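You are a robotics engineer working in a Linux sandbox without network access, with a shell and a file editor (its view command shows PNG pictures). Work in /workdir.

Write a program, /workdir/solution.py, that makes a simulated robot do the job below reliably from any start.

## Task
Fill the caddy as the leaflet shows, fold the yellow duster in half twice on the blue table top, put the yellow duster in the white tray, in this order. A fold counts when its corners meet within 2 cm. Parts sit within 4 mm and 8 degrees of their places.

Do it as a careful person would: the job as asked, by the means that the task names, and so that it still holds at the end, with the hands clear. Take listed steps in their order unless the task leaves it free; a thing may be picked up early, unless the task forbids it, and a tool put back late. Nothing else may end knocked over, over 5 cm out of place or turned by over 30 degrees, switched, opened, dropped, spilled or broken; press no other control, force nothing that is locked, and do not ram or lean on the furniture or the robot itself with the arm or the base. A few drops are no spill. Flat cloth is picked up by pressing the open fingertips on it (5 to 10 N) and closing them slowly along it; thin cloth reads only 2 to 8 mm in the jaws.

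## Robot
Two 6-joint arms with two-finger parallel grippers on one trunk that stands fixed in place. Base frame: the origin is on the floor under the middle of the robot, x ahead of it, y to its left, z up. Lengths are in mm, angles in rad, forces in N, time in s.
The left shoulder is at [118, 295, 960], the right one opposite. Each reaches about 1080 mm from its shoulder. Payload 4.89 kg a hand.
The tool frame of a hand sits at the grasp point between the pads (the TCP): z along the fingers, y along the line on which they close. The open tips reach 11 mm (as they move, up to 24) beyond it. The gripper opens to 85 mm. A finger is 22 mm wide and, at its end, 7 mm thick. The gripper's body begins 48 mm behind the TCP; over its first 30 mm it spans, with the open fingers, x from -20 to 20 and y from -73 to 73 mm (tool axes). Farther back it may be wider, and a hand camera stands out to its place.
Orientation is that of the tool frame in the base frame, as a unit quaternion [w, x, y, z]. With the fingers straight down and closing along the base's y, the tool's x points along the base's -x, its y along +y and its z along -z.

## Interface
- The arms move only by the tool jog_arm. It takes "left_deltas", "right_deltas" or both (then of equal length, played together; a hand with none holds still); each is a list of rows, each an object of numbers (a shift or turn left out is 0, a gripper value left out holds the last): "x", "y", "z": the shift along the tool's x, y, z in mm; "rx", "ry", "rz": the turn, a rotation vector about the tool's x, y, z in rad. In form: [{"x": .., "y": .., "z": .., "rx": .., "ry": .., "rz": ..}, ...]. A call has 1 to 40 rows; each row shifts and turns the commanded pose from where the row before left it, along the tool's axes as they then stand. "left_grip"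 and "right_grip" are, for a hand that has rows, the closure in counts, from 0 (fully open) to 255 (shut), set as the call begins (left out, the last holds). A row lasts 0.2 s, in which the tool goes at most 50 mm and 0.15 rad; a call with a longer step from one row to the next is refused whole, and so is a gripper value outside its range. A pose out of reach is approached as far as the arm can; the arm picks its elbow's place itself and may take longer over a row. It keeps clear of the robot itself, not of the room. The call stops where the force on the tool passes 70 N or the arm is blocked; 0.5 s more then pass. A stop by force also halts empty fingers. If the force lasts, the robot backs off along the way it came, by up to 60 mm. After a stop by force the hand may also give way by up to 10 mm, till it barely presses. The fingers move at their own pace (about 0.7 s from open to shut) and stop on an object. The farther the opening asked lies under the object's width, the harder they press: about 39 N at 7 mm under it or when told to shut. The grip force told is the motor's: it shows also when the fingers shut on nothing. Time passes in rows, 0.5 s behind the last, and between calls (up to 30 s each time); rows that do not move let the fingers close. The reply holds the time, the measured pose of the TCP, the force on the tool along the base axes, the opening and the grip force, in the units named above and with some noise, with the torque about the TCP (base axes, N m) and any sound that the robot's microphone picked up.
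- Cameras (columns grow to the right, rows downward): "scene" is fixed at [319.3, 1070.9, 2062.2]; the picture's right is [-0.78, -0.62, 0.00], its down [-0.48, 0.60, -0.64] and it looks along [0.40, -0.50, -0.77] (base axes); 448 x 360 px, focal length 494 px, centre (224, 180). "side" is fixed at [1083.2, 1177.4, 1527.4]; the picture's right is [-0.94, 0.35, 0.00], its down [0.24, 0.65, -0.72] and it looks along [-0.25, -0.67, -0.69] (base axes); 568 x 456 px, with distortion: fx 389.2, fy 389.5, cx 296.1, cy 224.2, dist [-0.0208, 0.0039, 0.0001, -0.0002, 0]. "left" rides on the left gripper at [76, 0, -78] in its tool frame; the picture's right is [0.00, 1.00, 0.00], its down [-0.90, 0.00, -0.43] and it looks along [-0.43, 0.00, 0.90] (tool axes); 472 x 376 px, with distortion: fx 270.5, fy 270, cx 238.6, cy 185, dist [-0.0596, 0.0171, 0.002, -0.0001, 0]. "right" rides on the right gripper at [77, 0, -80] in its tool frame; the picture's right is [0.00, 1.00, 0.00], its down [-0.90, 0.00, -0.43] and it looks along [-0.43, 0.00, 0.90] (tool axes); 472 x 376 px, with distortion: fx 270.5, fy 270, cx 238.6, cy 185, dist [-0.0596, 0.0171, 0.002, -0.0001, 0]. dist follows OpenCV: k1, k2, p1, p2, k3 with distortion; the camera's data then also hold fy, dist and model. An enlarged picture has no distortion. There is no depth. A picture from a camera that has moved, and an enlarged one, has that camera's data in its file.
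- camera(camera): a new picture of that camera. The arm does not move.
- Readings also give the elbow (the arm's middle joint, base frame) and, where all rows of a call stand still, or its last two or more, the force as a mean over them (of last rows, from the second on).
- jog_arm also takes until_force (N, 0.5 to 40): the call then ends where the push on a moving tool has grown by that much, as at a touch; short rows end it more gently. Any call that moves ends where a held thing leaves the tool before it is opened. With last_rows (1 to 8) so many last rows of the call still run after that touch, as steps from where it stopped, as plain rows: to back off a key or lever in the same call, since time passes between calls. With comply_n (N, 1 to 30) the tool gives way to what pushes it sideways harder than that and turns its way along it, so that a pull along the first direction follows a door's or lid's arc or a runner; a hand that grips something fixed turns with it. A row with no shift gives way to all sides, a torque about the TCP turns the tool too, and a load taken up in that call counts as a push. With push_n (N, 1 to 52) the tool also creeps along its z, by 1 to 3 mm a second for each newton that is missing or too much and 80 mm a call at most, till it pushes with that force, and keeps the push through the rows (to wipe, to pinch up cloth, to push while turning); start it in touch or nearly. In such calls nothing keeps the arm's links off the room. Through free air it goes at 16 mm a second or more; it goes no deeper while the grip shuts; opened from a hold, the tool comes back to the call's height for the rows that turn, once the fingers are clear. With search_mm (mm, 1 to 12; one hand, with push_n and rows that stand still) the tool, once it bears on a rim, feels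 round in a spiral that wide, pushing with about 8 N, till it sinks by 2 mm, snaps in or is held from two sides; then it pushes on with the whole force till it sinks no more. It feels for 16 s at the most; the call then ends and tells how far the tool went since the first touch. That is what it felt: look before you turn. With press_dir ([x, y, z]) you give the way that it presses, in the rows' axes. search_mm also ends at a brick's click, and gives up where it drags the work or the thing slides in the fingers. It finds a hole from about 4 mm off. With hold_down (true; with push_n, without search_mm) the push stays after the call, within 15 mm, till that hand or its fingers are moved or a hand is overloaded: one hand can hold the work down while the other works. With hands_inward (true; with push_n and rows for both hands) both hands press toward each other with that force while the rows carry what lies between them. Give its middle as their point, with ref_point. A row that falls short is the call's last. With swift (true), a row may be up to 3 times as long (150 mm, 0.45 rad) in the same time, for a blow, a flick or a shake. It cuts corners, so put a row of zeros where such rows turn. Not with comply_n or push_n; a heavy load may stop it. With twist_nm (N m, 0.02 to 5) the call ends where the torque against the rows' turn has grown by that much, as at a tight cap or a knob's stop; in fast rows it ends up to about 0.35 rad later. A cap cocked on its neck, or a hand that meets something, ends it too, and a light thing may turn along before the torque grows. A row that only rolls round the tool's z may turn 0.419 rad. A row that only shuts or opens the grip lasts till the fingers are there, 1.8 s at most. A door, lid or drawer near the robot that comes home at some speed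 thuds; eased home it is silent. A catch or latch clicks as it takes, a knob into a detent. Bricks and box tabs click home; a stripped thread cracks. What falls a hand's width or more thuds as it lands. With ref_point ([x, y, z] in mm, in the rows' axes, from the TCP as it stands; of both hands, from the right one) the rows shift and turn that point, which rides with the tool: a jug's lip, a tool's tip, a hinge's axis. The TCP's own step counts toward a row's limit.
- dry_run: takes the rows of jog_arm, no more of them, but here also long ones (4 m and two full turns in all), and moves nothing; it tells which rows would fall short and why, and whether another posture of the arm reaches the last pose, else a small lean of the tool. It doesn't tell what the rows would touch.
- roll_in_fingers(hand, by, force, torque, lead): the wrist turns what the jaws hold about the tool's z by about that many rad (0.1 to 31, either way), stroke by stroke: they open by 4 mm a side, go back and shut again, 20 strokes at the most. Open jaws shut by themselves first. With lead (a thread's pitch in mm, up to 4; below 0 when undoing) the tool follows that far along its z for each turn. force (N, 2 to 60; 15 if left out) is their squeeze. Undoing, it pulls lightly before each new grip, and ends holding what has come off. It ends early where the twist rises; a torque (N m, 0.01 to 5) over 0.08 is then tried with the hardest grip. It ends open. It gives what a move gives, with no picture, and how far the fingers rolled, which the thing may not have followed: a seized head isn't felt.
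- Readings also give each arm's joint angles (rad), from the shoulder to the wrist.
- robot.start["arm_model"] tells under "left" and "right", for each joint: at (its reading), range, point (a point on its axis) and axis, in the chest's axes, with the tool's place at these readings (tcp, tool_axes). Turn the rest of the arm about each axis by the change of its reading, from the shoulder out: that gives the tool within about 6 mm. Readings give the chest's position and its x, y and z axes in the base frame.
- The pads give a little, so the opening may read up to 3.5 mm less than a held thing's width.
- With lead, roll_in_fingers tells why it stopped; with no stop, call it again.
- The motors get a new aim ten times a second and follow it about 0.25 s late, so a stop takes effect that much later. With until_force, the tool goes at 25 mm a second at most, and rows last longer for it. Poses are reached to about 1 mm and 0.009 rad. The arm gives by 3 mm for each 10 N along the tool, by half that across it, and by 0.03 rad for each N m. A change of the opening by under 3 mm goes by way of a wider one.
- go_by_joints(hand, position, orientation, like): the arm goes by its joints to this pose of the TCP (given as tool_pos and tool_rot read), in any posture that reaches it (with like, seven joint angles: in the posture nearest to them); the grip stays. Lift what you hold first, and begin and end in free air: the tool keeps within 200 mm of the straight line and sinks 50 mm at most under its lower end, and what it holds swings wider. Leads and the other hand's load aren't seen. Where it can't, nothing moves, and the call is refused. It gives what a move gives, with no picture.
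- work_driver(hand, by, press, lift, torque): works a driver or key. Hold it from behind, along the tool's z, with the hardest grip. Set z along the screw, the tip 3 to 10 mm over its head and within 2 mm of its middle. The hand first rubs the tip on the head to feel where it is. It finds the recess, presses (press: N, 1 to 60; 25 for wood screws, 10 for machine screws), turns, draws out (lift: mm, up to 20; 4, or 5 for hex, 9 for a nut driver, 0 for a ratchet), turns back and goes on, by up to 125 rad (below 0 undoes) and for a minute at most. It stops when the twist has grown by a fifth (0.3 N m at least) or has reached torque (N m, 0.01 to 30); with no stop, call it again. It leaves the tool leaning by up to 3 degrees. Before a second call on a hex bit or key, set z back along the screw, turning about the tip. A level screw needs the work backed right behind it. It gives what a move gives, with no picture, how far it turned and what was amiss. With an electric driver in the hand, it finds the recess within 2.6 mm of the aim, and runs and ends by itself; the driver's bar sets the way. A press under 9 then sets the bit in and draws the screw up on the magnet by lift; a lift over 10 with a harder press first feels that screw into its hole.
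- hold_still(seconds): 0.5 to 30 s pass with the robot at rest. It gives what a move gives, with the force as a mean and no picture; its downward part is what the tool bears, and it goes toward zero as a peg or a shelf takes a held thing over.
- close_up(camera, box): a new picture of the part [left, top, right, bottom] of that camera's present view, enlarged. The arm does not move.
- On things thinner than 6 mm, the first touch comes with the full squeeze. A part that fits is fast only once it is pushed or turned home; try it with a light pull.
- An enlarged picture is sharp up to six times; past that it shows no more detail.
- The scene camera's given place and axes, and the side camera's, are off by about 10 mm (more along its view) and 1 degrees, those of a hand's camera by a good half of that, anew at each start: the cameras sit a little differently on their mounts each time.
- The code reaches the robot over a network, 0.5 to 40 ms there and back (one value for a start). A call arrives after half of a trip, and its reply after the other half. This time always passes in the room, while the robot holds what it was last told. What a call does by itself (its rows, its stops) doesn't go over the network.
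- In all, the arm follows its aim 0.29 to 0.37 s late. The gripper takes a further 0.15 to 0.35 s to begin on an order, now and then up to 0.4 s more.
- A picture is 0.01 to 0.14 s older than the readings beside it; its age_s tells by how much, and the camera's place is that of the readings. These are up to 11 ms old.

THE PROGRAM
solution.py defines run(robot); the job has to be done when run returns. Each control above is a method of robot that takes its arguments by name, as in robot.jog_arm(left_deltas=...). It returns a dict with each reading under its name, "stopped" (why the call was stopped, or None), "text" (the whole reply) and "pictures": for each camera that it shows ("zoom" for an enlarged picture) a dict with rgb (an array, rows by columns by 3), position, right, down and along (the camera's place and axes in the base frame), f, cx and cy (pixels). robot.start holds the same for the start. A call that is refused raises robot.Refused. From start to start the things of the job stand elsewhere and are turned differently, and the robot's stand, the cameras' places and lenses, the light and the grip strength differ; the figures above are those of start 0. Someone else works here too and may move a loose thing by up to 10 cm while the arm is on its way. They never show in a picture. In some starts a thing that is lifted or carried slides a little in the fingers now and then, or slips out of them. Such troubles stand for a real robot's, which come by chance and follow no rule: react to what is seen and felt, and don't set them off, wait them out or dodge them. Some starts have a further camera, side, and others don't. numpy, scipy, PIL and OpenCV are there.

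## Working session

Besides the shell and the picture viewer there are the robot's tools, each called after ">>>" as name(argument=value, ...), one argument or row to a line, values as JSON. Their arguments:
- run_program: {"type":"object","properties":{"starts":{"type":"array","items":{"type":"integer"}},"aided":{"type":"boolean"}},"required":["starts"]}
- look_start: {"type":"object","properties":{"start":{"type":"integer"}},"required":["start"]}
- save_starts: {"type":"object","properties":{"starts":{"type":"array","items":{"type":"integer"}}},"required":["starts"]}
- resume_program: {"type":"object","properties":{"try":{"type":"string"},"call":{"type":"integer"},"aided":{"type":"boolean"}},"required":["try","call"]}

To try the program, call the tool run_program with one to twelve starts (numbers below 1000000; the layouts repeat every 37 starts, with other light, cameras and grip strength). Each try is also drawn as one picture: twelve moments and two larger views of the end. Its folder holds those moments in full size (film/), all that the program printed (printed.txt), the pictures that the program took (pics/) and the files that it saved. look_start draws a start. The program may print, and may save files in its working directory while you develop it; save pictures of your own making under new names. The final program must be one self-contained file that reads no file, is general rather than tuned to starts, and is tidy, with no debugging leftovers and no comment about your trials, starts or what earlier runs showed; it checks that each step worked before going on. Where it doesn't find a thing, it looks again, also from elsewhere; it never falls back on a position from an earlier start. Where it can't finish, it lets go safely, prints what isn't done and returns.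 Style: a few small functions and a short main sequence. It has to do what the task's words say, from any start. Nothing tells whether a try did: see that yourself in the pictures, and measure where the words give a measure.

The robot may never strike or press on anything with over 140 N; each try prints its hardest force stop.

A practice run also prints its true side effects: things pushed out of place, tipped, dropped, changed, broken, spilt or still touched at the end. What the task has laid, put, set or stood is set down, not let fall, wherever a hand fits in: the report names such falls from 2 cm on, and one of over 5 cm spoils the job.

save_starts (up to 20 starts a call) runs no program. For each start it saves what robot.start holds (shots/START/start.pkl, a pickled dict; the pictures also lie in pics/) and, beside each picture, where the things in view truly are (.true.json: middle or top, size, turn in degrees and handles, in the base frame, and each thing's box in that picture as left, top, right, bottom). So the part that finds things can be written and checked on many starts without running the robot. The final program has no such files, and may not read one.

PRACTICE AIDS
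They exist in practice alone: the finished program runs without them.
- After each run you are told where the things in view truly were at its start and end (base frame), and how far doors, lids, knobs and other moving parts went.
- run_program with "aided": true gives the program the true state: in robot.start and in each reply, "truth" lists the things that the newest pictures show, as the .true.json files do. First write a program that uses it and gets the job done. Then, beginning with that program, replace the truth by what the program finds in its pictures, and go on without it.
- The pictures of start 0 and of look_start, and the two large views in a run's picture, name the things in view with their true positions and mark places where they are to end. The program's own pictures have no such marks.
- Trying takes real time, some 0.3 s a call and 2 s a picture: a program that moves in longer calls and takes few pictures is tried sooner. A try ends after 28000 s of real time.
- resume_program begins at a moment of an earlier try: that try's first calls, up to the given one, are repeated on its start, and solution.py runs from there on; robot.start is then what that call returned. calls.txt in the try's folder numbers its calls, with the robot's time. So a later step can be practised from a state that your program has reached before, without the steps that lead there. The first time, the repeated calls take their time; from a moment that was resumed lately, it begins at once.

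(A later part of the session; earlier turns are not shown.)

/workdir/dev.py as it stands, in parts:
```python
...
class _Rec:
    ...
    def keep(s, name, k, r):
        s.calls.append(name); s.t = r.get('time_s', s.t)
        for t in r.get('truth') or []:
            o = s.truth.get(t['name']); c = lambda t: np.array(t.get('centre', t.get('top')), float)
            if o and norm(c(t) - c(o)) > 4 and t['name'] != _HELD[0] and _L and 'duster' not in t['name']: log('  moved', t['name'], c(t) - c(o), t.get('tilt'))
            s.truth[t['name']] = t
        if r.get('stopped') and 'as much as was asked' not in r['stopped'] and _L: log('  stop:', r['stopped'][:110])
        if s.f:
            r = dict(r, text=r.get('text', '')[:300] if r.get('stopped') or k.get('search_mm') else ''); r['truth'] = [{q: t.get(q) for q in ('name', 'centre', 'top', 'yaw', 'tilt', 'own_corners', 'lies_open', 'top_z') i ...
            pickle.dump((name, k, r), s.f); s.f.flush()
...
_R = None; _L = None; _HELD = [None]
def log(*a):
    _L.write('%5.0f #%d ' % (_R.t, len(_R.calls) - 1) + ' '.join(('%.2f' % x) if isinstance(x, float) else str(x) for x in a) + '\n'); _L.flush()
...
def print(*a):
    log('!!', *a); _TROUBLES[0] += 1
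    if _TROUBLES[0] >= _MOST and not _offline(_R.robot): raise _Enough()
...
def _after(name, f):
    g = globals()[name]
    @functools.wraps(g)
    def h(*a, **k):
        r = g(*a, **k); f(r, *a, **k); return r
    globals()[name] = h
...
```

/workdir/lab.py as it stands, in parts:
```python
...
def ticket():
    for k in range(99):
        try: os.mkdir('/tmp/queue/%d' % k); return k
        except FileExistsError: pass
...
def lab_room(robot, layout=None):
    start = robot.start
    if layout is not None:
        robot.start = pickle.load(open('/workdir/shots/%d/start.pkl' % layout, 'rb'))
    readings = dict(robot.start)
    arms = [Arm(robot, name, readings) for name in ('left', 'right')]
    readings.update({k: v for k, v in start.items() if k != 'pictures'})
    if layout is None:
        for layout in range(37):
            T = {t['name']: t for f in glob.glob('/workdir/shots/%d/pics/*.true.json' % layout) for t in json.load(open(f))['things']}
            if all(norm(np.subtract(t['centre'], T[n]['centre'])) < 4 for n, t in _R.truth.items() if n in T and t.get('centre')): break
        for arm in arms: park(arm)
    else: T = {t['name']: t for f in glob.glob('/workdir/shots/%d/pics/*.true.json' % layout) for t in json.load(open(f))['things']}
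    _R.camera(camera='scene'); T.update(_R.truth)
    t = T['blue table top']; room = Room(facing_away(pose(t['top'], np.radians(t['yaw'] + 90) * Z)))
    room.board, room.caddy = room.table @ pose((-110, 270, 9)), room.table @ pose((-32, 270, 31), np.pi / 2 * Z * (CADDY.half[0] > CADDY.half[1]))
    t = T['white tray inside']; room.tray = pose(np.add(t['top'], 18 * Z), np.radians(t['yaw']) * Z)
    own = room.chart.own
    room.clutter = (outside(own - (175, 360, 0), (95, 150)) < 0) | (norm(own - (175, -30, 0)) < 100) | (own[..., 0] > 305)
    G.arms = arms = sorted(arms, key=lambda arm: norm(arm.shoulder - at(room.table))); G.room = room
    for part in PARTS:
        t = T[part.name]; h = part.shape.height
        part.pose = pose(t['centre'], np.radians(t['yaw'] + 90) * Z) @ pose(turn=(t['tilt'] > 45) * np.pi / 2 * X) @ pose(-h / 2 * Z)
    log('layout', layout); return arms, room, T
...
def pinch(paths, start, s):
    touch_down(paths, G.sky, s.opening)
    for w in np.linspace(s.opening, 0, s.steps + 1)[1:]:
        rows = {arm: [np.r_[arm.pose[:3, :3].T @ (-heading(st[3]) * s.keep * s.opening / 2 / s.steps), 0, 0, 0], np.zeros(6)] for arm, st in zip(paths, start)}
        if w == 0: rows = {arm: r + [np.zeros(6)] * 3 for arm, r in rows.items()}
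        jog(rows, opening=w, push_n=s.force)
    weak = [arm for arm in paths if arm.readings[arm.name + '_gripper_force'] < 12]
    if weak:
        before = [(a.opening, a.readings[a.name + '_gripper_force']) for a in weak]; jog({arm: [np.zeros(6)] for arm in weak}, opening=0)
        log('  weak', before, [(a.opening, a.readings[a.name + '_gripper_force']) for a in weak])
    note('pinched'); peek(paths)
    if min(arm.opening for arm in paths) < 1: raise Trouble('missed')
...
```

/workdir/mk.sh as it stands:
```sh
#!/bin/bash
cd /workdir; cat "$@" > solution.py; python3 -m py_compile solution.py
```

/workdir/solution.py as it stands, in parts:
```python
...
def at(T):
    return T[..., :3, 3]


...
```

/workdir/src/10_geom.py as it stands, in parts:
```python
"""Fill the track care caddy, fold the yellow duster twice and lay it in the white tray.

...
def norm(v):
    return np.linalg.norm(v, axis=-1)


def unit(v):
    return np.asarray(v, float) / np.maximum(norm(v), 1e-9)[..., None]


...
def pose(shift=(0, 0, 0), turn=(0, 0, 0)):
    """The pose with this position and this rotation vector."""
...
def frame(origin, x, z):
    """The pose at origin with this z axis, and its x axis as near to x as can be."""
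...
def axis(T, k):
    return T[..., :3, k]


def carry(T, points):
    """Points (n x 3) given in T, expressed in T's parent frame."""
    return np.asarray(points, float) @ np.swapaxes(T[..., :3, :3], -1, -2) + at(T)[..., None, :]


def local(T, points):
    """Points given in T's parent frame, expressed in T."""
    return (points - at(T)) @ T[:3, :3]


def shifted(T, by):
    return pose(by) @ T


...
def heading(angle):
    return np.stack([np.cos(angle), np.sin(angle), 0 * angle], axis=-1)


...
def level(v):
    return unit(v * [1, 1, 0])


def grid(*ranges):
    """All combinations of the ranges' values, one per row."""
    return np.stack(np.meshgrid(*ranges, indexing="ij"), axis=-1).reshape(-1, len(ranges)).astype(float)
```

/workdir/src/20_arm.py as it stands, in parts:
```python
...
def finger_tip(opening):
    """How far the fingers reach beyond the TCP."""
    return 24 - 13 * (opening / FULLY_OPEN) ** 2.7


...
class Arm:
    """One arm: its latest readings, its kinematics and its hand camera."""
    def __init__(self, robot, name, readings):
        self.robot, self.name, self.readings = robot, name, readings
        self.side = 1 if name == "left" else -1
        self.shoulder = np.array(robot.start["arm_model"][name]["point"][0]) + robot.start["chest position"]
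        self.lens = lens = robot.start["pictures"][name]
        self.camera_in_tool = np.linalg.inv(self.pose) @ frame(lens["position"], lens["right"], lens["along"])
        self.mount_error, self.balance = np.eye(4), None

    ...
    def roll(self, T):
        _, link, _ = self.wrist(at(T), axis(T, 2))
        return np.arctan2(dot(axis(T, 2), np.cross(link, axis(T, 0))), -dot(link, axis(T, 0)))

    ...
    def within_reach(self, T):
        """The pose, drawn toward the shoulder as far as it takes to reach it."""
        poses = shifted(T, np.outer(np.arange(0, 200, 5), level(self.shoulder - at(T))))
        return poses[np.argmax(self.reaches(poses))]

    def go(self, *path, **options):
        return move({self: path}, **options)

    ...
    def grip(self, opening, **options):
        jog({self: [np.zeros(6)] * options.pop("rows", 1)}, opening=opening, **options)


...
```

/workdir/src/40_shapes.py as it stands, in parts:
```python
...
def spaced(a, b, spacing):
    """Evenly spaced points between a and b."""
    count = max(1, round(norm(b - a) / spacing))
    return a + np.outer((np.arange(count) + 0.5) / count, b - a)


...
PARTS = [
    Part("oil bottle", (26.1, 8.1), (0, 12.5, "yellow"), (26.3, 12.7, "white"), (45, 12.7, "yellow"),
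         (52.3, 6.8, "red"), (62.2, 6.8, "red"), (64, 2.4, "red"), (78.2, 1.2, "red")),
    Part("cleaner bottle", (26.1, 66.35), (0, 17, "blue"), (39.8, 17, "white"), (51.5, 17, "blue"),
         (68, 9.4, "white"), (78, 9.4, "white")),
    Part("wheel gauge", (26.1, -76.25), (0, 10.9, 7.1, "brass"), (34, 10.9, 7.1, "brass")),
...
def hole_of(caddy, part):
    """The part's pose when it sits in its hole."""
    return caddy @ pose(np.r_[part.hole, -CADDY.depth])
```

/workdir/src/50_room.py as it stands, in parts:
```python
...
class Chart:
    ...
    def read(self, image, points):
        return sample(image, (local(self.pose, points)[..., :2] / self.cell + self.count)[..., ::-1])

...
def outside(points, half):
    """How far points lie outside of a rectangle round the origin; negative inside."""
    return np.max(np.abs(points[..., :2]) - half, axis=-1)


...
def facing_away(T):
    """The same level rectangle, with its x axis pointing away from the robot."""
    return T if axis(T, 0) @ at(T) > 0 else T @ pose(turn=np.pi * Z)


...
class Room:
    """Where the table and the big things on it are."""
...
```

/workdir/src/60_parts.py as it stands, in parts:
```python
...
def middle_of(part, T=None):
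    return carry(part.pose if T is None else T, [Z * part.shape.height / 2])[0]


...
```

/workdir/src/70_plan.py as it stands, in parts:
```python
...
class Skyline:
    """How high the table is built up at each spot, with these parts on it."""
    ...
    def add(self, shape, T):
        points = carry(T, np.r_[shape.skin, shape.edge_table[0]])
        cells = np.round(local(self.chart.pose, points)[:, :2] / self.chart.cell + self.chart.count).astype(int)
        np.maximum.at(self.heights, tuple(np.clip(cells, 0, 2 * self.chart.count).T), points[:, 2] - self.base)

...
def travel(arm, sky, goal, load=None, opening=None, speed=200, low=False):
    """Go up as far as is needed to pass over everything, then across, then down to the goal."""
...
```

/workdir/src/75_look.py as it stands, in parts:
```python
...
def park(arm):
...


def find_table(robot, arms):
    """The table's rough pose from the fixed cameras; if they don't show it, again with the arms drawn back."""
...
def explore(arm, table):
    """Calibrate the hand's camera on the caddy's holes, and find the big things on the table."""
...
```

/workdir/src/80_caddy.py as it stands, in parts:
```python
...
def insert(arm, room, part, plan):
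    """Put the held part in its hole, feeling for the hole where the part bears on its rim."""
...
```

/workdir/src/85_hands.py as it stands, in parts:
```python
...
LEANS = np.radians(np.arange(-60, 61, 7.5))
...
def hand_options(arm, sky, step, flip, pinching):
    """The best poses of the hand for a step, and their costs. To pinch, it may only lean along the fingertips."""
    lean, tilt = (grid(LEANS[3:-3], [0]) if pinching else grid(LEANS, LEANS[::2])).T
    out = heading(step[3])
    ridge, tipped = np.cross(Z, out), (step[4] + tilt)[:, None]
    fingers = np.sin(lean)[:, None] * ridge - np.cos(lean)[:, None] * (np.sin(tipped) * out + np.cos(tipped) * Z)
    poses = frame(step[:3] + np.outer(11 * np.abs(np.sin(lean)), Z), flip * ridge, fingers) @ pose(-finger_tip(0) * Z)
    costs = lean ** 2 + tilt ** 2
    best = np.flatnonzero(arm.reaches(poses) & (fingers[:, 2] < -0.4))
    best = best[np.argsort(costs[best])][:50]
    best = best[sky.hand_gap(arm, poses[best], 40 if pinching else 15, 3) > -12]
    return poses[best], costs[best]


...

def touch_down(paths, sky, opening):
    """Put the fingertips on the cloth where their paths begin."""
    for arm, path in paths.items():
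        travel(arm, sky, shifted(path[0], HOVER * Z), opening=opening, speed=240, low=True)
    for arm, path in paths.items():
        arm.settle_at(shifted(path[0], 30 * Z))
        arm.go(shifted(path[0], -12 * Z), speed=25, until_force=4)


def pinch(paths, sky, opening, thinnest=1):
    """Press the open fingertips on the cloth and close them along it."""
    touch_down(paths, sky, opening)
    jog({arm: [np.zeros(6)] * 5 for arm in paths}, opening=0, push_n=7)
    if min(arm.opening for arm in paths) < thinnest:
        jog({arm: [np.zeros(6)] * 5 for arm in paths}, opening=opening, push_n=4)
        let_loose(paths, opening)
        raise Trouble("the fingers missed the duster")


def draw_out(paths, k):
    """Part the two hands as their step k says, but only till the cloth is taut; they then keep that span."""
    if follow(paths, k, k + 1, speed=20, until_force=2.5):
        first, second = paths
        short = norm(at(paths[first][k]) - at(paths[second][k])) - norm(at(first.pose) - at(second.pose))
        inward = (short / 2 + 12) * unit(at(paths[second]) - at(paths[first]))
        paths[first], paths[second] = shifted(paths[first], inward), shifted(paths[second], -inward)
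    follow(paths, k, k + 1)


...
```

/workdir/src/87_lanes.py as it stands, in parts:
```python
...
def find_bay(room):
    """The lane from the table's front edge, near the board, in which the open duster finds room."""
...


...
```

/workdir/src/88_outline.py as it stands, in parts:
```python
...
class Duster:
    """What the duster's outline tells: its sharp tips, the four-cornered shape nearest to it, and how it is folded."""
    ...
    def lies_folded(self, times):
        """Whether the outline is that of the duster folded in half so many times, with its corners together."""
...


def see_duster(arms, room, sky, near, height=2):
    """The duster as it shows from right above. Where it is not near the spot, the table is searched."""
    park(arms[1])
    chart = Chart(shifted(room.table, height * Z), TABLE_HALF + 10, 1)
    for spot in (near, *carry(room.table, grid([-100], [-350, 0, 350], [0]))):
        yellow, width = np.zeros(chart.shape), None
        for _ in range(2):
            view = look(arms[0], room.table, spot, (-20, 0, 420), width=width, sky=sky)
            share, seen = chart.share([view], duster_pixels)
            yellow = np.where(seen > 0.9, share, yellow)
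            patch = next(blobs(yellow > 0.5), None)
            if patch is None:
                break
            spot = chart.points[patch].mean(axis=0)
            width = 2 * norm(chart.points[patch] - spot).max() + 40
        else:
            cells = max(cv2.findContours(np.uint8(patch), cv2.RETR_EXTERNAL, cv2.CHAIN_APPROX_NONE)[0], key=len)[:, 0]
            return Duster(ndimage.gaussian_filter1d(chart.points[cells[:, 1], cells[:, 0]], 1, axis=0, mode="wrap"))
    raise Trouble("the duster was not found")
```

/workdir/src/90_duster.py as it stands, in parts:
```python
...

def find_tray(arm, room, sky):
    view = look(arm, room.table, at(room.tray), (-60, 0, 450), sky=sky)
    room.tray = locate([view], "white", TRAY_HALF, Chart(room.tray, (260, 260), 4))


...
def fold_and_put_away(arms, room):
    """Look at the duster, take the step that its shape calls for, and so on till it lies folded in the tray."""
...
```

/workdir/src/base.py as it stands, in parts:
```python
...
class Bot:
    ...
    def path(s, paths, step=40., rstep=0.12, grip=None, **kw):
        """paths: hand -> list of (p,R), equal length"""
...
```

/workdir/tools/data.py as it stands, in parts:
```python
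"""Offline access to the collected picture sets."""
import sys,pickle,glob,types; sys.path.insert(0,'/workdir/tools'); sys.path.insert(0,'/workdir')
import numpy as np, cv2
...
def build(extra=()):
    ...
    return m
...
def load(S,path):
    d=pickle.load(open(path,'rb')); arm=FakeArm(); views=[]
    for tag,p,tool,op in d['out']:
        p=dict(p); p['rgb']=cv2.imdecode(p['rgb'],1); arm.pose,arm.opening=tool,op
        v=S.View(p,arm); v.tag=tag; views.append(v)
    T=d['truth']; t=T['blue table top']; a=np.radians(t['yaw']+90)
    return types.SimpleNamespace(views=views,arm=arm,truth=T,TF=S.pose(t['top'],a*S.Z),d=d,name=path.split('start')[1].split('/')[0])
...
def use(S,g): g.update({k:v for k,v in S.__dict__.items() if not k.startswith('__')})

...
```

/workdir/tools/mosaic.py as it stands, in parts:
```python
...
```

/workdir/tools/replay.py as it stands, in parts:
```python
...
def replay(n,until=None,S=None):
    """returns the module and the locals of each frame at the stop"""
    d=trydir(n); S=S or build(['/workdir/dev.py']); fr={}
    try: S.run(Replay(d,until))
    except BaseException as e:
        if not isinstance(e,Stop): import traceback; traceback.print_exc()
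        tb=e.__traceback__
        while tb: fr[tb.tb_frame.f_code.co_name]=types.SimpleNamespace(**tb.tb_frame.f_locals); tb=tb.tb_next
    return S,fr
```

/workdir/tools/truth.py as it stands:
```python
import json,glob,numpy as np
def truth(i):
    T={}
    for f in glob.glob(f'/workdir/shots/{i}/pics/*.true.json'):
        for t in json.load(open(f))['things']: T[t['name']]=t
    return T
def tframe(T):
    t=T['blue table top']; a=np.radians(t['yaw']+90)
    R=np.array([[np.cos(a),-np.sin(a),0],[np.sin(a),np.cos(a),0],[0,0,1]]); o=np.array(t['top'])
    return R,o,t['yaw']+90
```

```bash
cd /workdir; cat > /tmp/t3.py <<'E'
import sys,time; sys.path.insert(0,'/workdir/tools')
from data import *
from truth import truth
S=build(['/workdir/dev.py','/workdir/lab0.py']); use(S,globals())
import builtins; print=builtins.print
for name in ('pinch','follow','let_loose','draw_out','park','touch_down','trail'): setattr(S,name,lambda *a,**k:None)
S.Arm.go=lambda *a,**k:None
last={}
e0=S.easiest
def easiest(sky,ch):
    t=time.time(); p,w=e0(sky,ch); last['w']=w; last['p']=p
    last['txt']=last.get('txt','')+' | %s %s>%s %s'%(''.join(a.name[0] for a in p),tf(w[0]),tf(w[-1]),[int(np.degrees(np.arccos(-q[:,2,2].clip(-1,1))).max()) for q in p.values()])+('A' if w[-1][0,4]>0 else '')
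    return p,w
S.easiest=easiest
def poly(P):
    P=carry(room.table,np.c_[np.array(P,float)[:,:2],np.full(len(P),2)])
    if cv2.contourArea(np.float32(P[:,:2]),True)<0: P=P[::-1]
    return Duster(ndimage.gaussian_filter1d(np.concatenate([spaced(a,b,1.1) for a,b in zip(P,np.roll(P,-1,0))]),1,axis=0,mode='wrap'))
H=[(-226,34),(-200,28),(-160,26),(-140,10),(-100,20),(-78,22),(-70,10),(-66,-70),(-78,-80),(-70,-97),(-115,-100),(-180,-135),(-200,-133),(-265,-100),(-268,-85),(-260,-65),(-225,-15),(-236,-10)]
for lay in map(int,sys.argv[1:]) if sys.argv[1:] else range(37):
    st=pickle.load(open(f'shots/{lay}/start.pkl','rb')); T=truth(lay)
    if 'white tray inside' not in T: print(lay,'no tray'); continue
    rd=dict(st); arms=[Arm(types.SimpleNamespace(start=st),n,rd) for n in ('left','right')]
    t=T['blue table top']; room=Room(facing_away(pose(t['top'],np.radians(t['yaw']+90)*Z)))
    room.board,room.caddy=room.table@pose((-110,270,9)),room.table@pose((-32,270,31))
    t=T['white tray inside']; room.tray=pose(np.add(t['top'],18*Z),np.radians(t['yaw'])*Z); own=room.chart.own
    room.clutter=(outside(own-(175,360,0),(95,150))<0)|(norm(own-(175,-30,0))<100)|(own[...,0]>305)
    arms=sorted(arms,key=lambda a:norm(a.shoulder-at(room.table)))
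    tf=lambda p:str(local(room.table,np.asarray(p)[...,:3])[...,:2].round().astype(int).tolist()).replace(' ','').replace('],[',' ').replace('[[','').replace(']]','')
    for p in PARTS: p.pose=hole_of(room.caddy,p)
    room.bay=find_bay(room); sky=Skyline(room,PARTS); y=local(room.table,at(room.bay))[1]; t0=time.time(); last['txt']=''
    def tr(f,*a):
        try: f(*a); return True
        except Trouble as e: last['txt']+=' | FAIL '+f.__name__
    tr(spread_out,arms,room,sky,poly(H),False); w=local(room.table,last['w'][-1][:,:3]); m=w.mean(0); l=unit(w[0]-w[1]); f=level(m-local(room.table,last['w'][-2][:,:3]).mean(0))
    tr(spread_out,arms,room,sky,poly([m+218*l+8*f,m-218*l+8*f,m-228*f]),False)
    tr(fold,arms,room,sky,poly([(-285,y-164),(40,y-164),(40,y+164),(-285,y+164)])); x=local(room.table,last['w'][-1][0,:3])[0]
    tr(fold,arms,room,sky,poly([(x-140,y-164),(x+24,y-164),(x+24,y+164),(x-140,y+164)])); x=local(room.table,last['w'][-1][0,:3])[0]
    tr(put_in_tray,arms,room,poly([(x-140,y-82),(x+24,y-82),(x+24,y+82),(x-140,y+82)]),axis(room.table,0))
    print(lay,arms[0].name[0],'y%d'%y,'%.0fs'%(time.time()-t0),last['txt'])
E
echo > lab0.py; timeout 550 python3 /tmp/t3.py
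```

```text
0 l y-32 4s  | lr -216,18 -86,-87>29,109 -253,-173 [0, 26] | lr 23,99 -250,110>18,109 18,-173 [28, 31] | lr 17,-32 -262,-32>-125,106 -125,-170 [28, 29]A | lr -124,-32 -242,-32>-125,26 -125,-90 [40, 35]A | r -120,-32>-58,-409 [30]A
1 r y-31 3s  | rl -86,-87 -216,18>29,-197 -253,85 [7, 21] | rl -254,-194 -243,79>-130,-173 -130,109 [34, 25] | r -155,-32>-7,-32 [0] | rl 17,-32 -262,-32>-125,-170 -125,106 [34, 25] | rl -124,-32 -242,-32>-145,-90 -145,26 [45, 26] | r -140,-32>-96,-399 [14]A
2 r y-31 4s  | rl -86,-87 -216,18>29,-189 -253,93 [21, 33] | rl 23,-179 -250,-190>-130,-173 -130,109 [34, 36] | r -155,-32>-7,-32 [0] | rl 17,-32 -262,-32>-145,-170 -145,106 [34, 25] | rl -144,-32 -262,-32>-145,-90 -145,26 [37, 26] | r -140,-32>-76,-408 [11]A
3 l y-24 3s  | lr -216,18 -86,-87>37,101 -245,-181 [0, 14] | lr -246,98 -235,-175>18,117 18,-165 [28, 29] | lr 17,-24 -262,-24>-125,114 -125,-162 [34, 28]A | lr -124,-24 -242,-24>-125,34 -125,-82 [40, 35]A | r -120,-24>-18,-357 [16]A
4 r y-31 4s  | rl -86,-87 -216,18>29,-189 -253,93 [21, 33] | rl 23,-179 -250,-190>-130,-173 -130,109 [34, 36] | r -155,-32>-7,-32 [0] | rl 17,-32 -262,-32>-145,-170 -145,106 [34, 25] | rl -144,-32 -262,-32>-145,-90 -145,26 [37, 26] | r -140,-32>-64,-448 [11]A
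5 r y-31 3s  | rl -86,-87 -216,18>93,-172 -253,28 [16, 33] | rl -181,-243 -242,25>-130,-173 -130,109 [34, 25] | r -155,-32>-7,-32 [0] | rl 17,-32 -262,-32>-125,-170 -125,106 [34, 25] | rl -124,-32 -242,-32>-145,-90 -145,26 [45, 26] | r -140,-32>-96,-390 [11]A
6 r y-31 2s  | rl -86,-87 -216,18>21,-189 -261,93 [0, 29] | r -262,94>-262,94 [0] | FAIL fold | FAIL fold | r -257,-32>-65,-412 [11]A
7 l y-32 4s  | lr -216,18 -86,-87>37,101 -245,-181 [0, 14] | lr -246,98 -235,-175>18,109 18,-173 [28, 28] | lr 17,-32 -262,-32>-125,106 -125,-170 [34, 28]A | lr -242,-32 -124,-32>-125,26 -125,-90 [37, 44]A | r -120,-32>-58,-405 [16]A
8 r y-31 3s  | rl -86,-87 -216,18>29,-205 -253,77 [7, 16] | rl 23,-195 -250,-206>-130,-173 -130,109 [34, 26] | r -155,-32>-7,-32 [0] | rl 17,-32 -262,-32>-125,-170 -125,106 [34, 25] | rl -124,-32 -242,-32>-145,-90 -145,26 [45, 26] | r -140,-32>-13,-432 [11]A
9 r y-31 3s  | rl -86,-87 -216,18>29,-189 -253,93 [21, 33] | rl 23,-179 -250,-190>-130,-173 -130,109 [34, 36] | r -155,-32>-7,-32 [0] | rl 17,-32 -262,-32>-145,-170 -145,106 [34, 25] | rl -144,-32 -262,-32>-145,-90 -145,26 [37, 26] | r -140,-32>-26,-395 [11]A
10 l y-32 3s  | lr -216,18 -86,-87>37,101 -245,-181 [0, 26] | lr -246,98 -235,-175>18,109 18,-173 [28, 18] | lr 17,-32 -262,-32>-125,106 -125,-170 [34, 28]A | lr -124,-32 -242,-32>-125,26 -125,-90 [37, 35]A | l -120,-32>1,-400 [23]A
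11 r y-31 3s  | rl -86,-87 -216,18>29,-181 -253,101 [7, 16] | rl -254,-178 -243,95>-130,-173 -130,109 [34, 25] | r -155,-32>-7,-32 [0] | rl 17,-32 -262,-32>-125,-170 -125,106 [34, 25] | rl -124,-32 -242,-32>-145,-90 -145,26 [45, 26] | r -140,-32>-56,-387 [11]A
12 r y-28 3s  | rl -86,-87 -216,18>29,-173 -253,109 [21, 26] | rl -254,-170 -243,103>-130,-169 -130,113 [34, 30] | r -155,-28>-7,-28 [0] | rl 17,-28 -262,-28>-145,-166 -145,110 [34, 25] | rl -144,-28 -262,-28>-145,-86 -145,30 [37, 26] | r -140,-28>-6,-323 [11]A
13 l y-32 4s  | lr -216,18 -86,-87>37,101 -245,-181 [0, 14] | lr -246,98 -235,-175>18,109 18,-173 [28, 28] | lr 17,-32 -262,-32>-125,106 -125,-170 [34, 28]A | lr -242,-32 -124,-32>-125,26 -125,-90 [37, 44]A | r -120,-32>-17,-363 [16]A
14 l y-32 4s  | lr -216,18 -86,-87>37,101 -245,-181 [0, 14] | lr -246,98 -235,-175>18,109 18,-173 [28, 28] | lr 17,-32 -262,-32>-125,106 -125,-170 [34, 28]A | lr -242,-32 -124,-32>-125,26 -125,-90 [37, 44]A | r -120,-32>-89,-407 [16]A
15 l y-32 6s  | lr -216,18 -86,-87>37,101 -245,-181 [0, 26] | lr -246,98 -235,-175>18,109 18,-173 [28, 18] | lr 17,-32 -262,-32>-125,106 -125,-170 [34, 28]A | lr -124,-32 -242,-32>-125,26 -125,-90 [37, 35]A | l -120,-32>-14,-339 [15]A
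16 r y-31 4s  | rl -86,-87 -216,18>29,-197 -253,85 [7, 21] | rl -254,-194 -243,79>-130,-173 -130,109 [34, 25] | r -155,-32>-7,-32 [0] | rl 17,-32 -262,-32>-125,-170 -125,106 [34, 25] | rl -124,-32 -242,-32>-145,-90 -145,26 [45, 26] | r -140,-32>-82,-418 [11]A
17 r y-31 3s  | rl -86,-87 -216,18>29,-197 -253,85 [7, 21] | rl -254,-194 -243,79>-130,-173 -130,109 [34, 25] | r -155,-32>-7,-32 [0] | rl 17,-32 -262,-32>-125,-170 -125,106 [34, 25] | rl -124,-32 -242,-32>-145,-90 -145,26 [45, 26] | r -140,-32>-95,-369 [14]A
18 r y-31 3s  | rl -86,-87 -216,18>29,-189 -253,93 [21, 33] | rl 23,-179 -250,-190>-130,-173 -130,109 [34, 36] | r -155,-32>-7,-32 [0] | rl 17,-32 -262,-32>-145,-170 -145,106 [34, 25] | rl -144,-32 -262,-32>-145,-90 -145,26 [37, 26] | r -140,-32>-5,-393 [11]A
19 l y-32 5s  | lr -216,18 -86,-87>37,101 -245,-181 [0, 14] | lr -246,98 -235,-175>18,109 18,-173 [28, 28] | lr 17,-32 -262,-32>-125,106 -125,-170 [34, 28]A | lr -242,-32 -124,-32>-125,26 -125,-90 [37, 44]A | r -120,-32>-59,-422 [16]A
20 l y-24 4s  | lr -216,18 -86,-87>29,109 -253,-173 [0, 33] | lr -254,107 -243,-167>18,117 18,-165 [28, 29] | lr 17,-24 -262,-24>-125,114 -125,-162 [28, 32]A | lr -124,-24 -242,-24>-125,34 -125,-82 [40, 28]A | l -120,-24>-51,-286 [21]A
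21 l y-32 3s  | lr -216,18 -86,-87>20,109 -180,-237 [0, 33] | lr 17,98 -250,37>18,109 18,-173 [28, 30] | lr 17,-32 -262,-32>-125,106 -125,-170 [28, 32]A | lr -124,-32 -242,-32>-125,26 -125,-90 [40, 28]A | l -120,-32>-27,-373 [33]A
22 l y-32 3s  | lr -216,18 -86,-87>-261,61 21,-221 [0, 39] | lr -258,-222 15,-211>18,109 18,-173 [37, 46] | lr -122,109 -122,-173>-125,108 -125,-172 [28, 17]A | lr -124,-32 -242,-32>-125,26 -125,-90 [35, 30]A | l -120,-32>-71,-424 [43]A
23 l y-28 4s  | lr -216,18 -86,-87>29,109 -253,-173 [0, 26] | lr 23,99 -250,110>18,113 18,-169 [28, 31] | lr 17,-28 -262,-28>-125,110 -125,-166 [28, 29]A | lr -124,-28 -242,-28>-125,30 -125,-86 [40, 35]A | l -120,-28>-128,-399 [16]A
24 l y-32 3s  | lr -216,18 -86,-87>29,109 -253,-173 [0, 26] | lr 23,99 -250,110>18,109 18,-173 [28, 31] | lr 17,-32 -262,-32>-125,106 -125,-170 [28, 29]A | lr -124,-32 -242,-32>-125,26 -125,-90 [40, 35]A | l -120,-32>-151,-414 [18]A
25 l y-32 5s  | lr -216,18 -86,-87>37,101 -245,-181 [0, 14] | lr -246,98 -235,-175>18,109 18,-173 [28, 28] | lr 17,-32 -262,-32>-125,106 -125,-170 [34, 28]A | lr -242,-32 -124,-32>-125,26 -125,-90 [37, 44]A | r -120,-32>-6,-382 [16]A
26 l y-28 3s  | lr -216,18 -86,-87>29,109 -253,-173 [0, 26] | lr 23,99 -250,110>18,113 18,-169 [28, 31] | lr 17,-28 -262,-28>-125,110 -125,-166 [28, 29]A | lr -124,-28 -242,-28>-125,30 -125,-86 [40, 35]A | l -120,-28>-86,-321 [16]A
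27 r y-31 3s  | rl -86,-87 -216,18>29,-189 -253,93 [21, 33] | rl 23,-179 -250,-190>-130,-173 -130,109 [34, 36] | r -155,-32>-7,-32 [0] | rl 17,-32 -262,-32>-145,-170 -145,106 [34, 25] | rl -144,-32 -262,-32>-145,-90 -145,26 [37, 26] | r -140,-32>-1,-388 [11]A
28 r y-31 4s  | rl -86,-87 -216,18>29,-189 -253,93 [7, 16] | rl -254,-186 -243,87>-130,-173 -130,109 [34, 25] | r -155,-32>-7,-32 [0] | rl 17,-32 -262,-32>-125,-170 -125,106 [34, 25] | rl -124,-32 -242,-32>-145,-90 -145,26 [45, 26] | r -140,-32>-53,-373 [11]A
29 l y-32 4s  | lr -216,18 -86,-87>37,101 -245,-181 [0, 14] | lr -246,98 -235,-175>18,109 18,-173 [28, 28] | lr 17,-32 -262,-32>-125,106 -125,-170 [34, 28]A | lr -242,-32 -124,-32>-125,26 -125,-90 [37, 44]A | r -120,-32>-80,-387 [16]A
30 r y-31 3s  | rl -86,-87 -216,18>29,-197 -253,85 [7, 21] | rl -254,-194 -243,79>-130,-173 -130,109 [34, 25] | r -155,-32>-7,-32 [0] | rl 17,-32 -262,-32>-125,-170 -125,106 [34, 25] | rl -124,-32 -242,-32>-145,-90 -145,26 [45, 26] | r -140,-32>-81,-413 [14]A
31 l y-24 4s  | lr -216,18 -86,-87>37,109 -245,-173 [0, 14] | lr -246,106 -235,-167>18,117 18,-165 [28, 29] | lr 17,-24 -262,-24>-125,114 -125,-162 [34, 28]A | lr -124,-24 -242,-24>-125,34 -125,-82 [40, 35]A | l -120,-24>-81,-344 [22]A
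32 l y-28 5s  | lr -216,18 -86,-87>37,101 -245,-181 [0, 14] | lr -246,98 -235,-175>18,113 18,-169 [28, 29] | lr 17,-28 -262,-28>-125,110 -125,-166 [34, 28]A | lr -124,-28 -242,-28>-125,30 -125,-86 [40, 35]A | l -120,-28>-158,-391 [18]A
33 l y-32 4s  | lr -216,18 -86,-87>37,101 -245,-181 [0, 14] | lr -246,98 -235,-175>18,109 18,-173 [28, 28] | lr 17,-32 -262,-32>-125,106 -125,-170 [34, 28]A | lr -242,-32 -124,-32>-125,26 -125,-90 [37, 44]A | r -120,-32>-28,-439 [16]A
34 l y-32 4s  | lr -216,18 -86,-87>37,101 -245,-181 [0, 14] | lr -246,98 -235,-175>18,109 18,-173 [28, 28] | lr 17,-32 -262,-32>-125,106 -125,-170 [34, 28]A | lr -242,-32 -124,-32>-125,26 -125,-90 [37, 44]A | r -120,-32>-26,-430 [16]A
35 l y-32 3s  | lr -216,18 -86,-87>20,117 -180,-229 [0, 26] | lr 17,106 -250,45>18,109 18,-173 [28, 31] | lr 17,-32 -262,-32>-125,106 -125,-170 [28, 29]A | lr -124,-32 -242,-32>-125,26 -125,-90 [40, 35]A | r -120,-32>-33,-361 [30]A
36 l y-32 4s  | lr -216,18 -86,-87>37,101 -245,-181 [0, 14] | lr -246,98 -235,-175>18,109 18,-173 [28, 28] | lr 17,-32 -262,-32>-125,106 -125,-170 [34, 28]A | lr -242,-32 -124,-32>-125,26 -125,-90 [37, 44]A | r -120,-32>-44,-406 [16]A
```

```bash
cd /workdir; cat >> /tmp/t3.py <<'E'
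if len(sys.argv)==2:
    print([local(room.table,a.shoulder).round() for a in arms])
    s0=S.stance
    def stance(arms,sky,steps,flips,pinching):
        r=s0(arms,sky,steps,flips,pinching)
        if r is None: print('  no stance',tf(steps),steps[:,2].round(),flips,[len(hand_options(a,sky,s,f,pinching)[1]) for a,s,f in zip(arms,steps,flips)])
        return r
    S.stance=stance
    tr(fold,arms,room,sky,poly([(-285,y-164),(40,y-164),(40,y+164),(-285,y+164)]))
E
python3 /tmp/t3.py 6 | head -20; python3 - <<'E'
import sys; sys.path.insert(0,'/workdir/tools')
from data import *
from truth import truth
S=build(); use(S,globals())
o=[]
for l in range(37):
    st=pickle.load(open(f'/workdir/shots/{l}/start.pkl','rb')); t=truth(l)['blue table top']; tab=facing_away(pose(t['top'],np.radians(t['yaw']+90)*Z))
    rd=dict(st); arms=sorted([Arm(types.SimpleNamespace(start=st),n,rd) for n in ('left','right')],key=lambda a:norm(a.shoulder-at(tab)))
    o.append((l,local(tab,arms[1].shoulder)[:2].round().astype(int).tolist()))
print(o)
E
```

```text
6 r y-31 3s  | rl -86,-87 -216,18>21,-189 -261,93 [0, 29] | r -262,94>-262,94 [0] | FAIL fold | FAIL fold | r -257,-32>-65,-412 [11]A
[array([-591., -405.,  220.]), array([-1185.,   189.,   220.])]
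  no stance -163,-170 -163,106 [752. 752.] [np.float64(-1.0), np.float64(-1.0)] [48, 0]
  no stance -155,-170 -155,106 [752. 752.] [np.float64(-1.0), np.float64(-1.0)] [48, 0]
  no stance -145,-170 -145,106 [752. 752.] [np.float64(-1.0), np.float64(-1.0)] [48, 0]
  no stance -125,-170 -125,106 [752. 752.] [np.float64(-1.0), np.float64(-1.0)] [47, 0]
  no stance -125,-171 -125,107 [752. 752.] [np.float64(1.0), np.float64(1.0)] [47, 0]
  no stance -145,-171 -145,107 [752. 752.] [np.float64(1.0), np.float64(1.0)] [48, 0]
  no stance -155,-171 -155,107 [752. 752.] [np.float64(1.0), np.float64(1.0)] [48, 0]
  no stance -163,-171 -163,107 [752. 752.] [np.float64(1.0), np.float64(1.0)] [48, 0]
[(0, [-870, -620]), (1, [-1135, 189]), (2, [-1134, 239]), (3, [-820, -570]), (4, [-1134, 239]), (5, [-1135, 139]), (6, [-1185, 189]), (7, [-820, -570]), (8, [-1135, 139]), (9, [-1134, 239]), (10, [-820, -670]), (11, [-1135, 189]), (12, [-1134, 239]), (13, [-820, -570]), (14, [-820, -570]), (15, [-820, -670]), (16, [-1135, 189]), (17, [-1135, 189]), (18, [-1134, 239]), (19, [-820, -570]), (20, [-870, -670]), (21, [-870, -670]), (22, [-920, -620]), (23, [-870, -620]), (24, [-870, -620]), (25, [-820, -570]), (26, [-870, -620]), (27, [-1134, 239]), (28, [-1135, 139]), (29, [-820, -570]), (30, [-1135, 189]), (31, [-820, -570]), (32, [-820, -570]), (33, [-820, -570]), (34, [-820, -570]), (35, [-870, -620]), (36, [-820, -570])]
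```

```bash
cd /workdir; python3 - <<'E'
s=open('src/85_hands.py').read()
s=s.replace('''    lean, tilt = (grid(LEANS[3:-3], [0]) if pinching else grid(LEANS, LEANS[::2])).T
    out = heading(step[3])
    ridge, tipped = np.cross(Z, out), (step[4] + tilt)[:, None]
    fingers = np.sin(lean)[:, None] * ridge - np.cos(lean)[:, None] * (np.sin(tipped) * out + np.cos(tipped) * Z)
    poses = frame(step[:3] + np.outer(11 * np.abs(np.sin(lean)), Z), flip * ridge, fingers) @ pose(-finger_tip(0) * Z)
    costs = lean ** 2 + tilt ** 2
''','''    lean, tilt = (grid(LEANS[3:-3], [step[4]]) if pinching else grid(LEANS, [step[4], *LEANS])).T[..., None]
    out, ridge = heading(step[3]), heading(step[3] + np.pi / 2)
    fingers = np.sin(lean) * ridge - np.cos(lean) * (np.sin(tilt) * out + np.cos(tilt) * Z)
    poses = frame(step[:3] + 11 * np.abs(np.sin(lean)) * Z, flip * ridge, fingers) @ pose(-finger_tip(0) * Z)
    costs = (lean ** 2 + (tilt - step[4]) ** 2)[:, 0]
''').replace("np.argsort(costs[best])][:50]","np.argsort(costs[best])][:80]")
open('src/85_hands.py','w').write(s)
E
cat > lab0.py <<'E'

# ======== cloth logging
import os, sys, json, glob
def ticket():
    for k in range(99):
        try: os.mkdir('/tmp/queue/%d' % k); return k
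        except FileExistsError: pass
G = SimpleNamespace(room=None, arms=None)
def true_corners(): return np.array((_R.truth.get('yellow duster') or {}).get('own_corners') or np.zeros((4, 3)), float)
def tf(p, n=3): return str(local(G.room.table, np.asarray(p)[..., :3])[..., :n].round().astype(int).tolist()).replace(' ', '').replace('],[', ' ').replace('[[', '[').replace(']]', ']')
def state():
    C = true_corners()
    if not C.any(): return ''
    d = np.sort(norm(C[:, None] - C)[np.triu_indices(4, 1)])
    return tf(C) + (' SPREAD %d' % d[-1] if d[-1] < 90 else ' GAPS %d %d' % tuple(d[:2]) if d[1] < 70 else '')
def tip(arm): return carry(arm.pose, [finger_tip(arm.opening) * Z])[0]
def peek(arms, width=70):
    for arm in arms:
        lens = arm.lens; p = local(arm.pose @ arm.camera_in_tool, tip(arm)); size = np.array(lens['rgb'].shape[1::-1])
        m = np.array([lens['cx'], lens['cy']]) + lens['f'] * p[:2] / p[2]; half = size * min(0.999, lens["f"] * width / p[2] / size[1]) / 2
        m = np.clip(m, half, size - half); _R.close_up(camera=arm.name, box=np.r_[m - half, m + half].tolist())
def _seen(d, arms, room, *a):
    G.room, G.arms = room, arms
    log('SEE %.2f' % d.share, d.size.round(), 'sides', d.sides.round(), 'rag %d' % d.ragged, 'as', [t for t in range(3) if d.lies_folded(t)], state())
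def _easy(r, sky, ch):
    p, w = r
    if G.room: log(' way', sys._getframe(2).f_code.co_name, ''.join(a.name[0] for a in p), tf(w[0], 2), tf(w[-1], 2), 'tilt', [int(np.degrees(np.arcsin(-axis(q[-1], 2) @ heading(w[-1][0, 3]))) * np.sign(w[-1][0, 4])) for q in p.values()], 'A' if w[-1][0, 4] > 0 else 'B')
if 'OFFLINE' not in os.environ:
    _after('see_duster', _seen); _after('easiest', _easy)
    _after('pinch', lambda r, paths, *a: log(' w', *['%.1f/%d' % (a.opening, a.readings[a.name + '_gripper_force']) for a in paths]))
    _after('draw_out', lambda r, paths, k: log(' span %d' % norm(np.subtract(*map(tip, paths)))))
    _after('find_tray', lambda r, arm, room, sky: log(' tray', tf(at(room.tray)), 'corners in it', local(room.tray, true_corners())[:, :2].round().astype(int).tolist()))
def true_parts():
    for part in PARTS:
        t = _R.truth.get(part.name); h = part.shape.height
        part.pose = t and pose(t['centre'], np.radians(t['yaw'] + 90) * Z) @ pose(turn=(t['tilt'] > 45) * np.pi / 2 * X) @ pose(-h / 2 * Z)
def clear_parts(arm, room):
    spots = [room.table @ pose((-260 + 55 * k, 440, 0) if arm.side > 0 else (170, -250 - 60 * k, 0)) for k in range(5)]
    for part in sorted([p for p in PARTS if p.pose is not None], key=lambda p: -middle_of(p)[2]):
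        if local(room.table, middle_of(part))[1] > 175: continue
        c = middle_of(part); low = part.pose[2, 2] < 0.7
        hold = frame(c * [1, 1, 0] + (760 + 4 if low else c[2] + part.shape.height / 2 - 2) * Z, axis(part.pose, 2) if low else axis(part.pose, 0), -Z)
        if abs(arm.roll(hold)) > 1.6: hold = hold @ pose(turn=np.pi * Z)
        sky = Skyline(room, PARTS); travel(arm, sky, shifted(hold, 70 * Z), opening=68, speed=240); arm.go(hold); arm.grip(0); part.pose = None
        goal = shifted(hold, (at(spots.pop(0)) - c) * [1, 1, 0])
        try:
            arm.go(arm.within_reach(shifted(hold, 170 * Z)), shifted(goal, 170 * Z), shifted(goal, 12 * Z), speed=240)
            arm.go(shifted(goal, -12 * Z), speed=25, until_force=3)
        except Trouble: pass
        arm.grip(68); arm.go(shifted(arm.pose, 150 * Z), speed=240)
def cloth_room(robot):
    readings = dict(robot.start); arms = [Arm(robot, name, readings) for name in ("left", "right")]
    table = find_table(robot, arms); arms = sorted(arms, key=lambda arm: norm(arm.shoulder - at(table)))
    park(arms[1]); room = explore(arms[0], table); true_parts(); clear_parts(arms[0], room)
    G.room, G.arms = room, arms
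    pickle.dump((arms[0].name, arms[0].mount_error, arms[0].balance, {k: v for k, v in room.__dict__.items() if k not in ('chart', 'fine')}, robot.start['arm_model'], robot.start['pictures'], {k: v for k, v in robot.start.items() if k not in ('pictures', 'truth', 'text')}), open('state.pkl', 'wb'))
    return arms, room
def resumed_room(robot, d):
    name, me, bal, rd, _, pics, st = pickle.load(open('/workdir/runs/%s/state.pkl' % d, 'rb'))
    now = robot.start; robot.start = dict(st, pictures=pics); readings = dict(robot.start)
    arms = sorted([Arm(robot, n, readings) for n in ('left', 'right')], key=lambda a: a.name != name)
    readings.update({k: v for k, v in now.items() if k != 'pictures'})
    arms[0].mount_error, arms[0].balance = me, bal; room = Room(rd['table']); room.__dict__.update(rd)
    room.duster = room.duster * False; room.bay = find_bay(room); G.room, G.arms = room, arms
    return arms, room
E
cat > exp.py <<'E'

_MOST = 5
def _run(robot):
    arms, room = cloth_room(robot)
    fold_and_put_away(arms, room)
E
OFFLINE=1 python3 /tmp/t3.py 6 2 22 | cut -c1-330; python3 - <<'E'
import sys; sys.path.insert(0,'/workdir/tools')
from data import *
from truth import truth
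S=build(); use(S,globals())
print([(l,sum(local(tab,np.array(T[p.name]['centre'],float))[1]<175 for p in PARTS if p.name in T)) for l in range(37) for T in [truth(l)] for t in [T['blue table top']] for tab in [facing_away(pose(t['top'],np.radians(t['yaw']+90)*Z))]])
E
./mk.sh src/[0-9]*.py dev.py lab0.py exp.py
```

```text
6 r y-31 8s  | rl -86,-87 -216,18>21,-189 -261,93 [10, 29] | rl 15,-179 -259,-190>-150,-173 -150,109 [34, 37] | r -175,-32>-7,-32 [0] | rl 17,-32 -262,-32>-163,-170 -163,106 [34, 29] | rl -162,-32 -280,-32>-163,-90 -163,26 [39, 30] | r -158,-32>-65,-412 [11]A
2 r y-31 7s  | rl -86,-87 -216,18>29,-189 -253,93 [22, 33] | rl 23,-179 -250,-190>-105,-173 -105,109 [34, 37] | r -130,-32>-7,-32 [0] | rl 17,-32 -262,-32>-145,-170 -145,106 [34, 22] | rl -144,-32 -262,-32>-145,-90 -145,26 [45, 26] | r -140,-32>-76,-408 [11]A
22 l y-32 8s  | lr -216,18 -86,-87>-261,61 21,-221 [0, 39] | lr -258,-222 15,-211>18,109 18,-173 [37, 46] | lr -122,109 -122,-173>-125,108 -125,-172 [28, 23]A | lr -124,-32 -242,-32>-125,26 -125,-90 [35, 31]A | l -120,-32>-71,-424 [46]A
[(0, np.int64(3)), (1, np.int64(2)), (2, np.int64(2)), (3, np.int64(2)), (4, np.int64(2)), (5, np.int64(4)), (6, np.int64(2)), (7, np.int64(2)), (8, np.int64(3)), (9, np.int64(3)), (10, np.int64(2)), (11, np.int64(3)), (12, np.int64(3)), (13, np.int64(2)), (14, np.int64(3)), (15, np.int64(2)), (16, np.int64(3)), (17, np.int64(2)), (18, np.int64(2)), (19, np.int64(3)), (20, np.int64(2)), (21, np.int64(3)), (22, np.int64(2)), (23, np.int64(3)), (24, np.int64(2)), (25, np.int64(3)), (26, np.int64(2)), (27, np.int64(2)), (28, np.int64(2)), (29, np.int64(3)), (30, np.int64(3)), (31, np.int64(3)), (32, np.int64(2)), (33, np.int64(4)), (34, np.int64(3)), (35, np.int64(3)), (36, np.int64(3))]
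```

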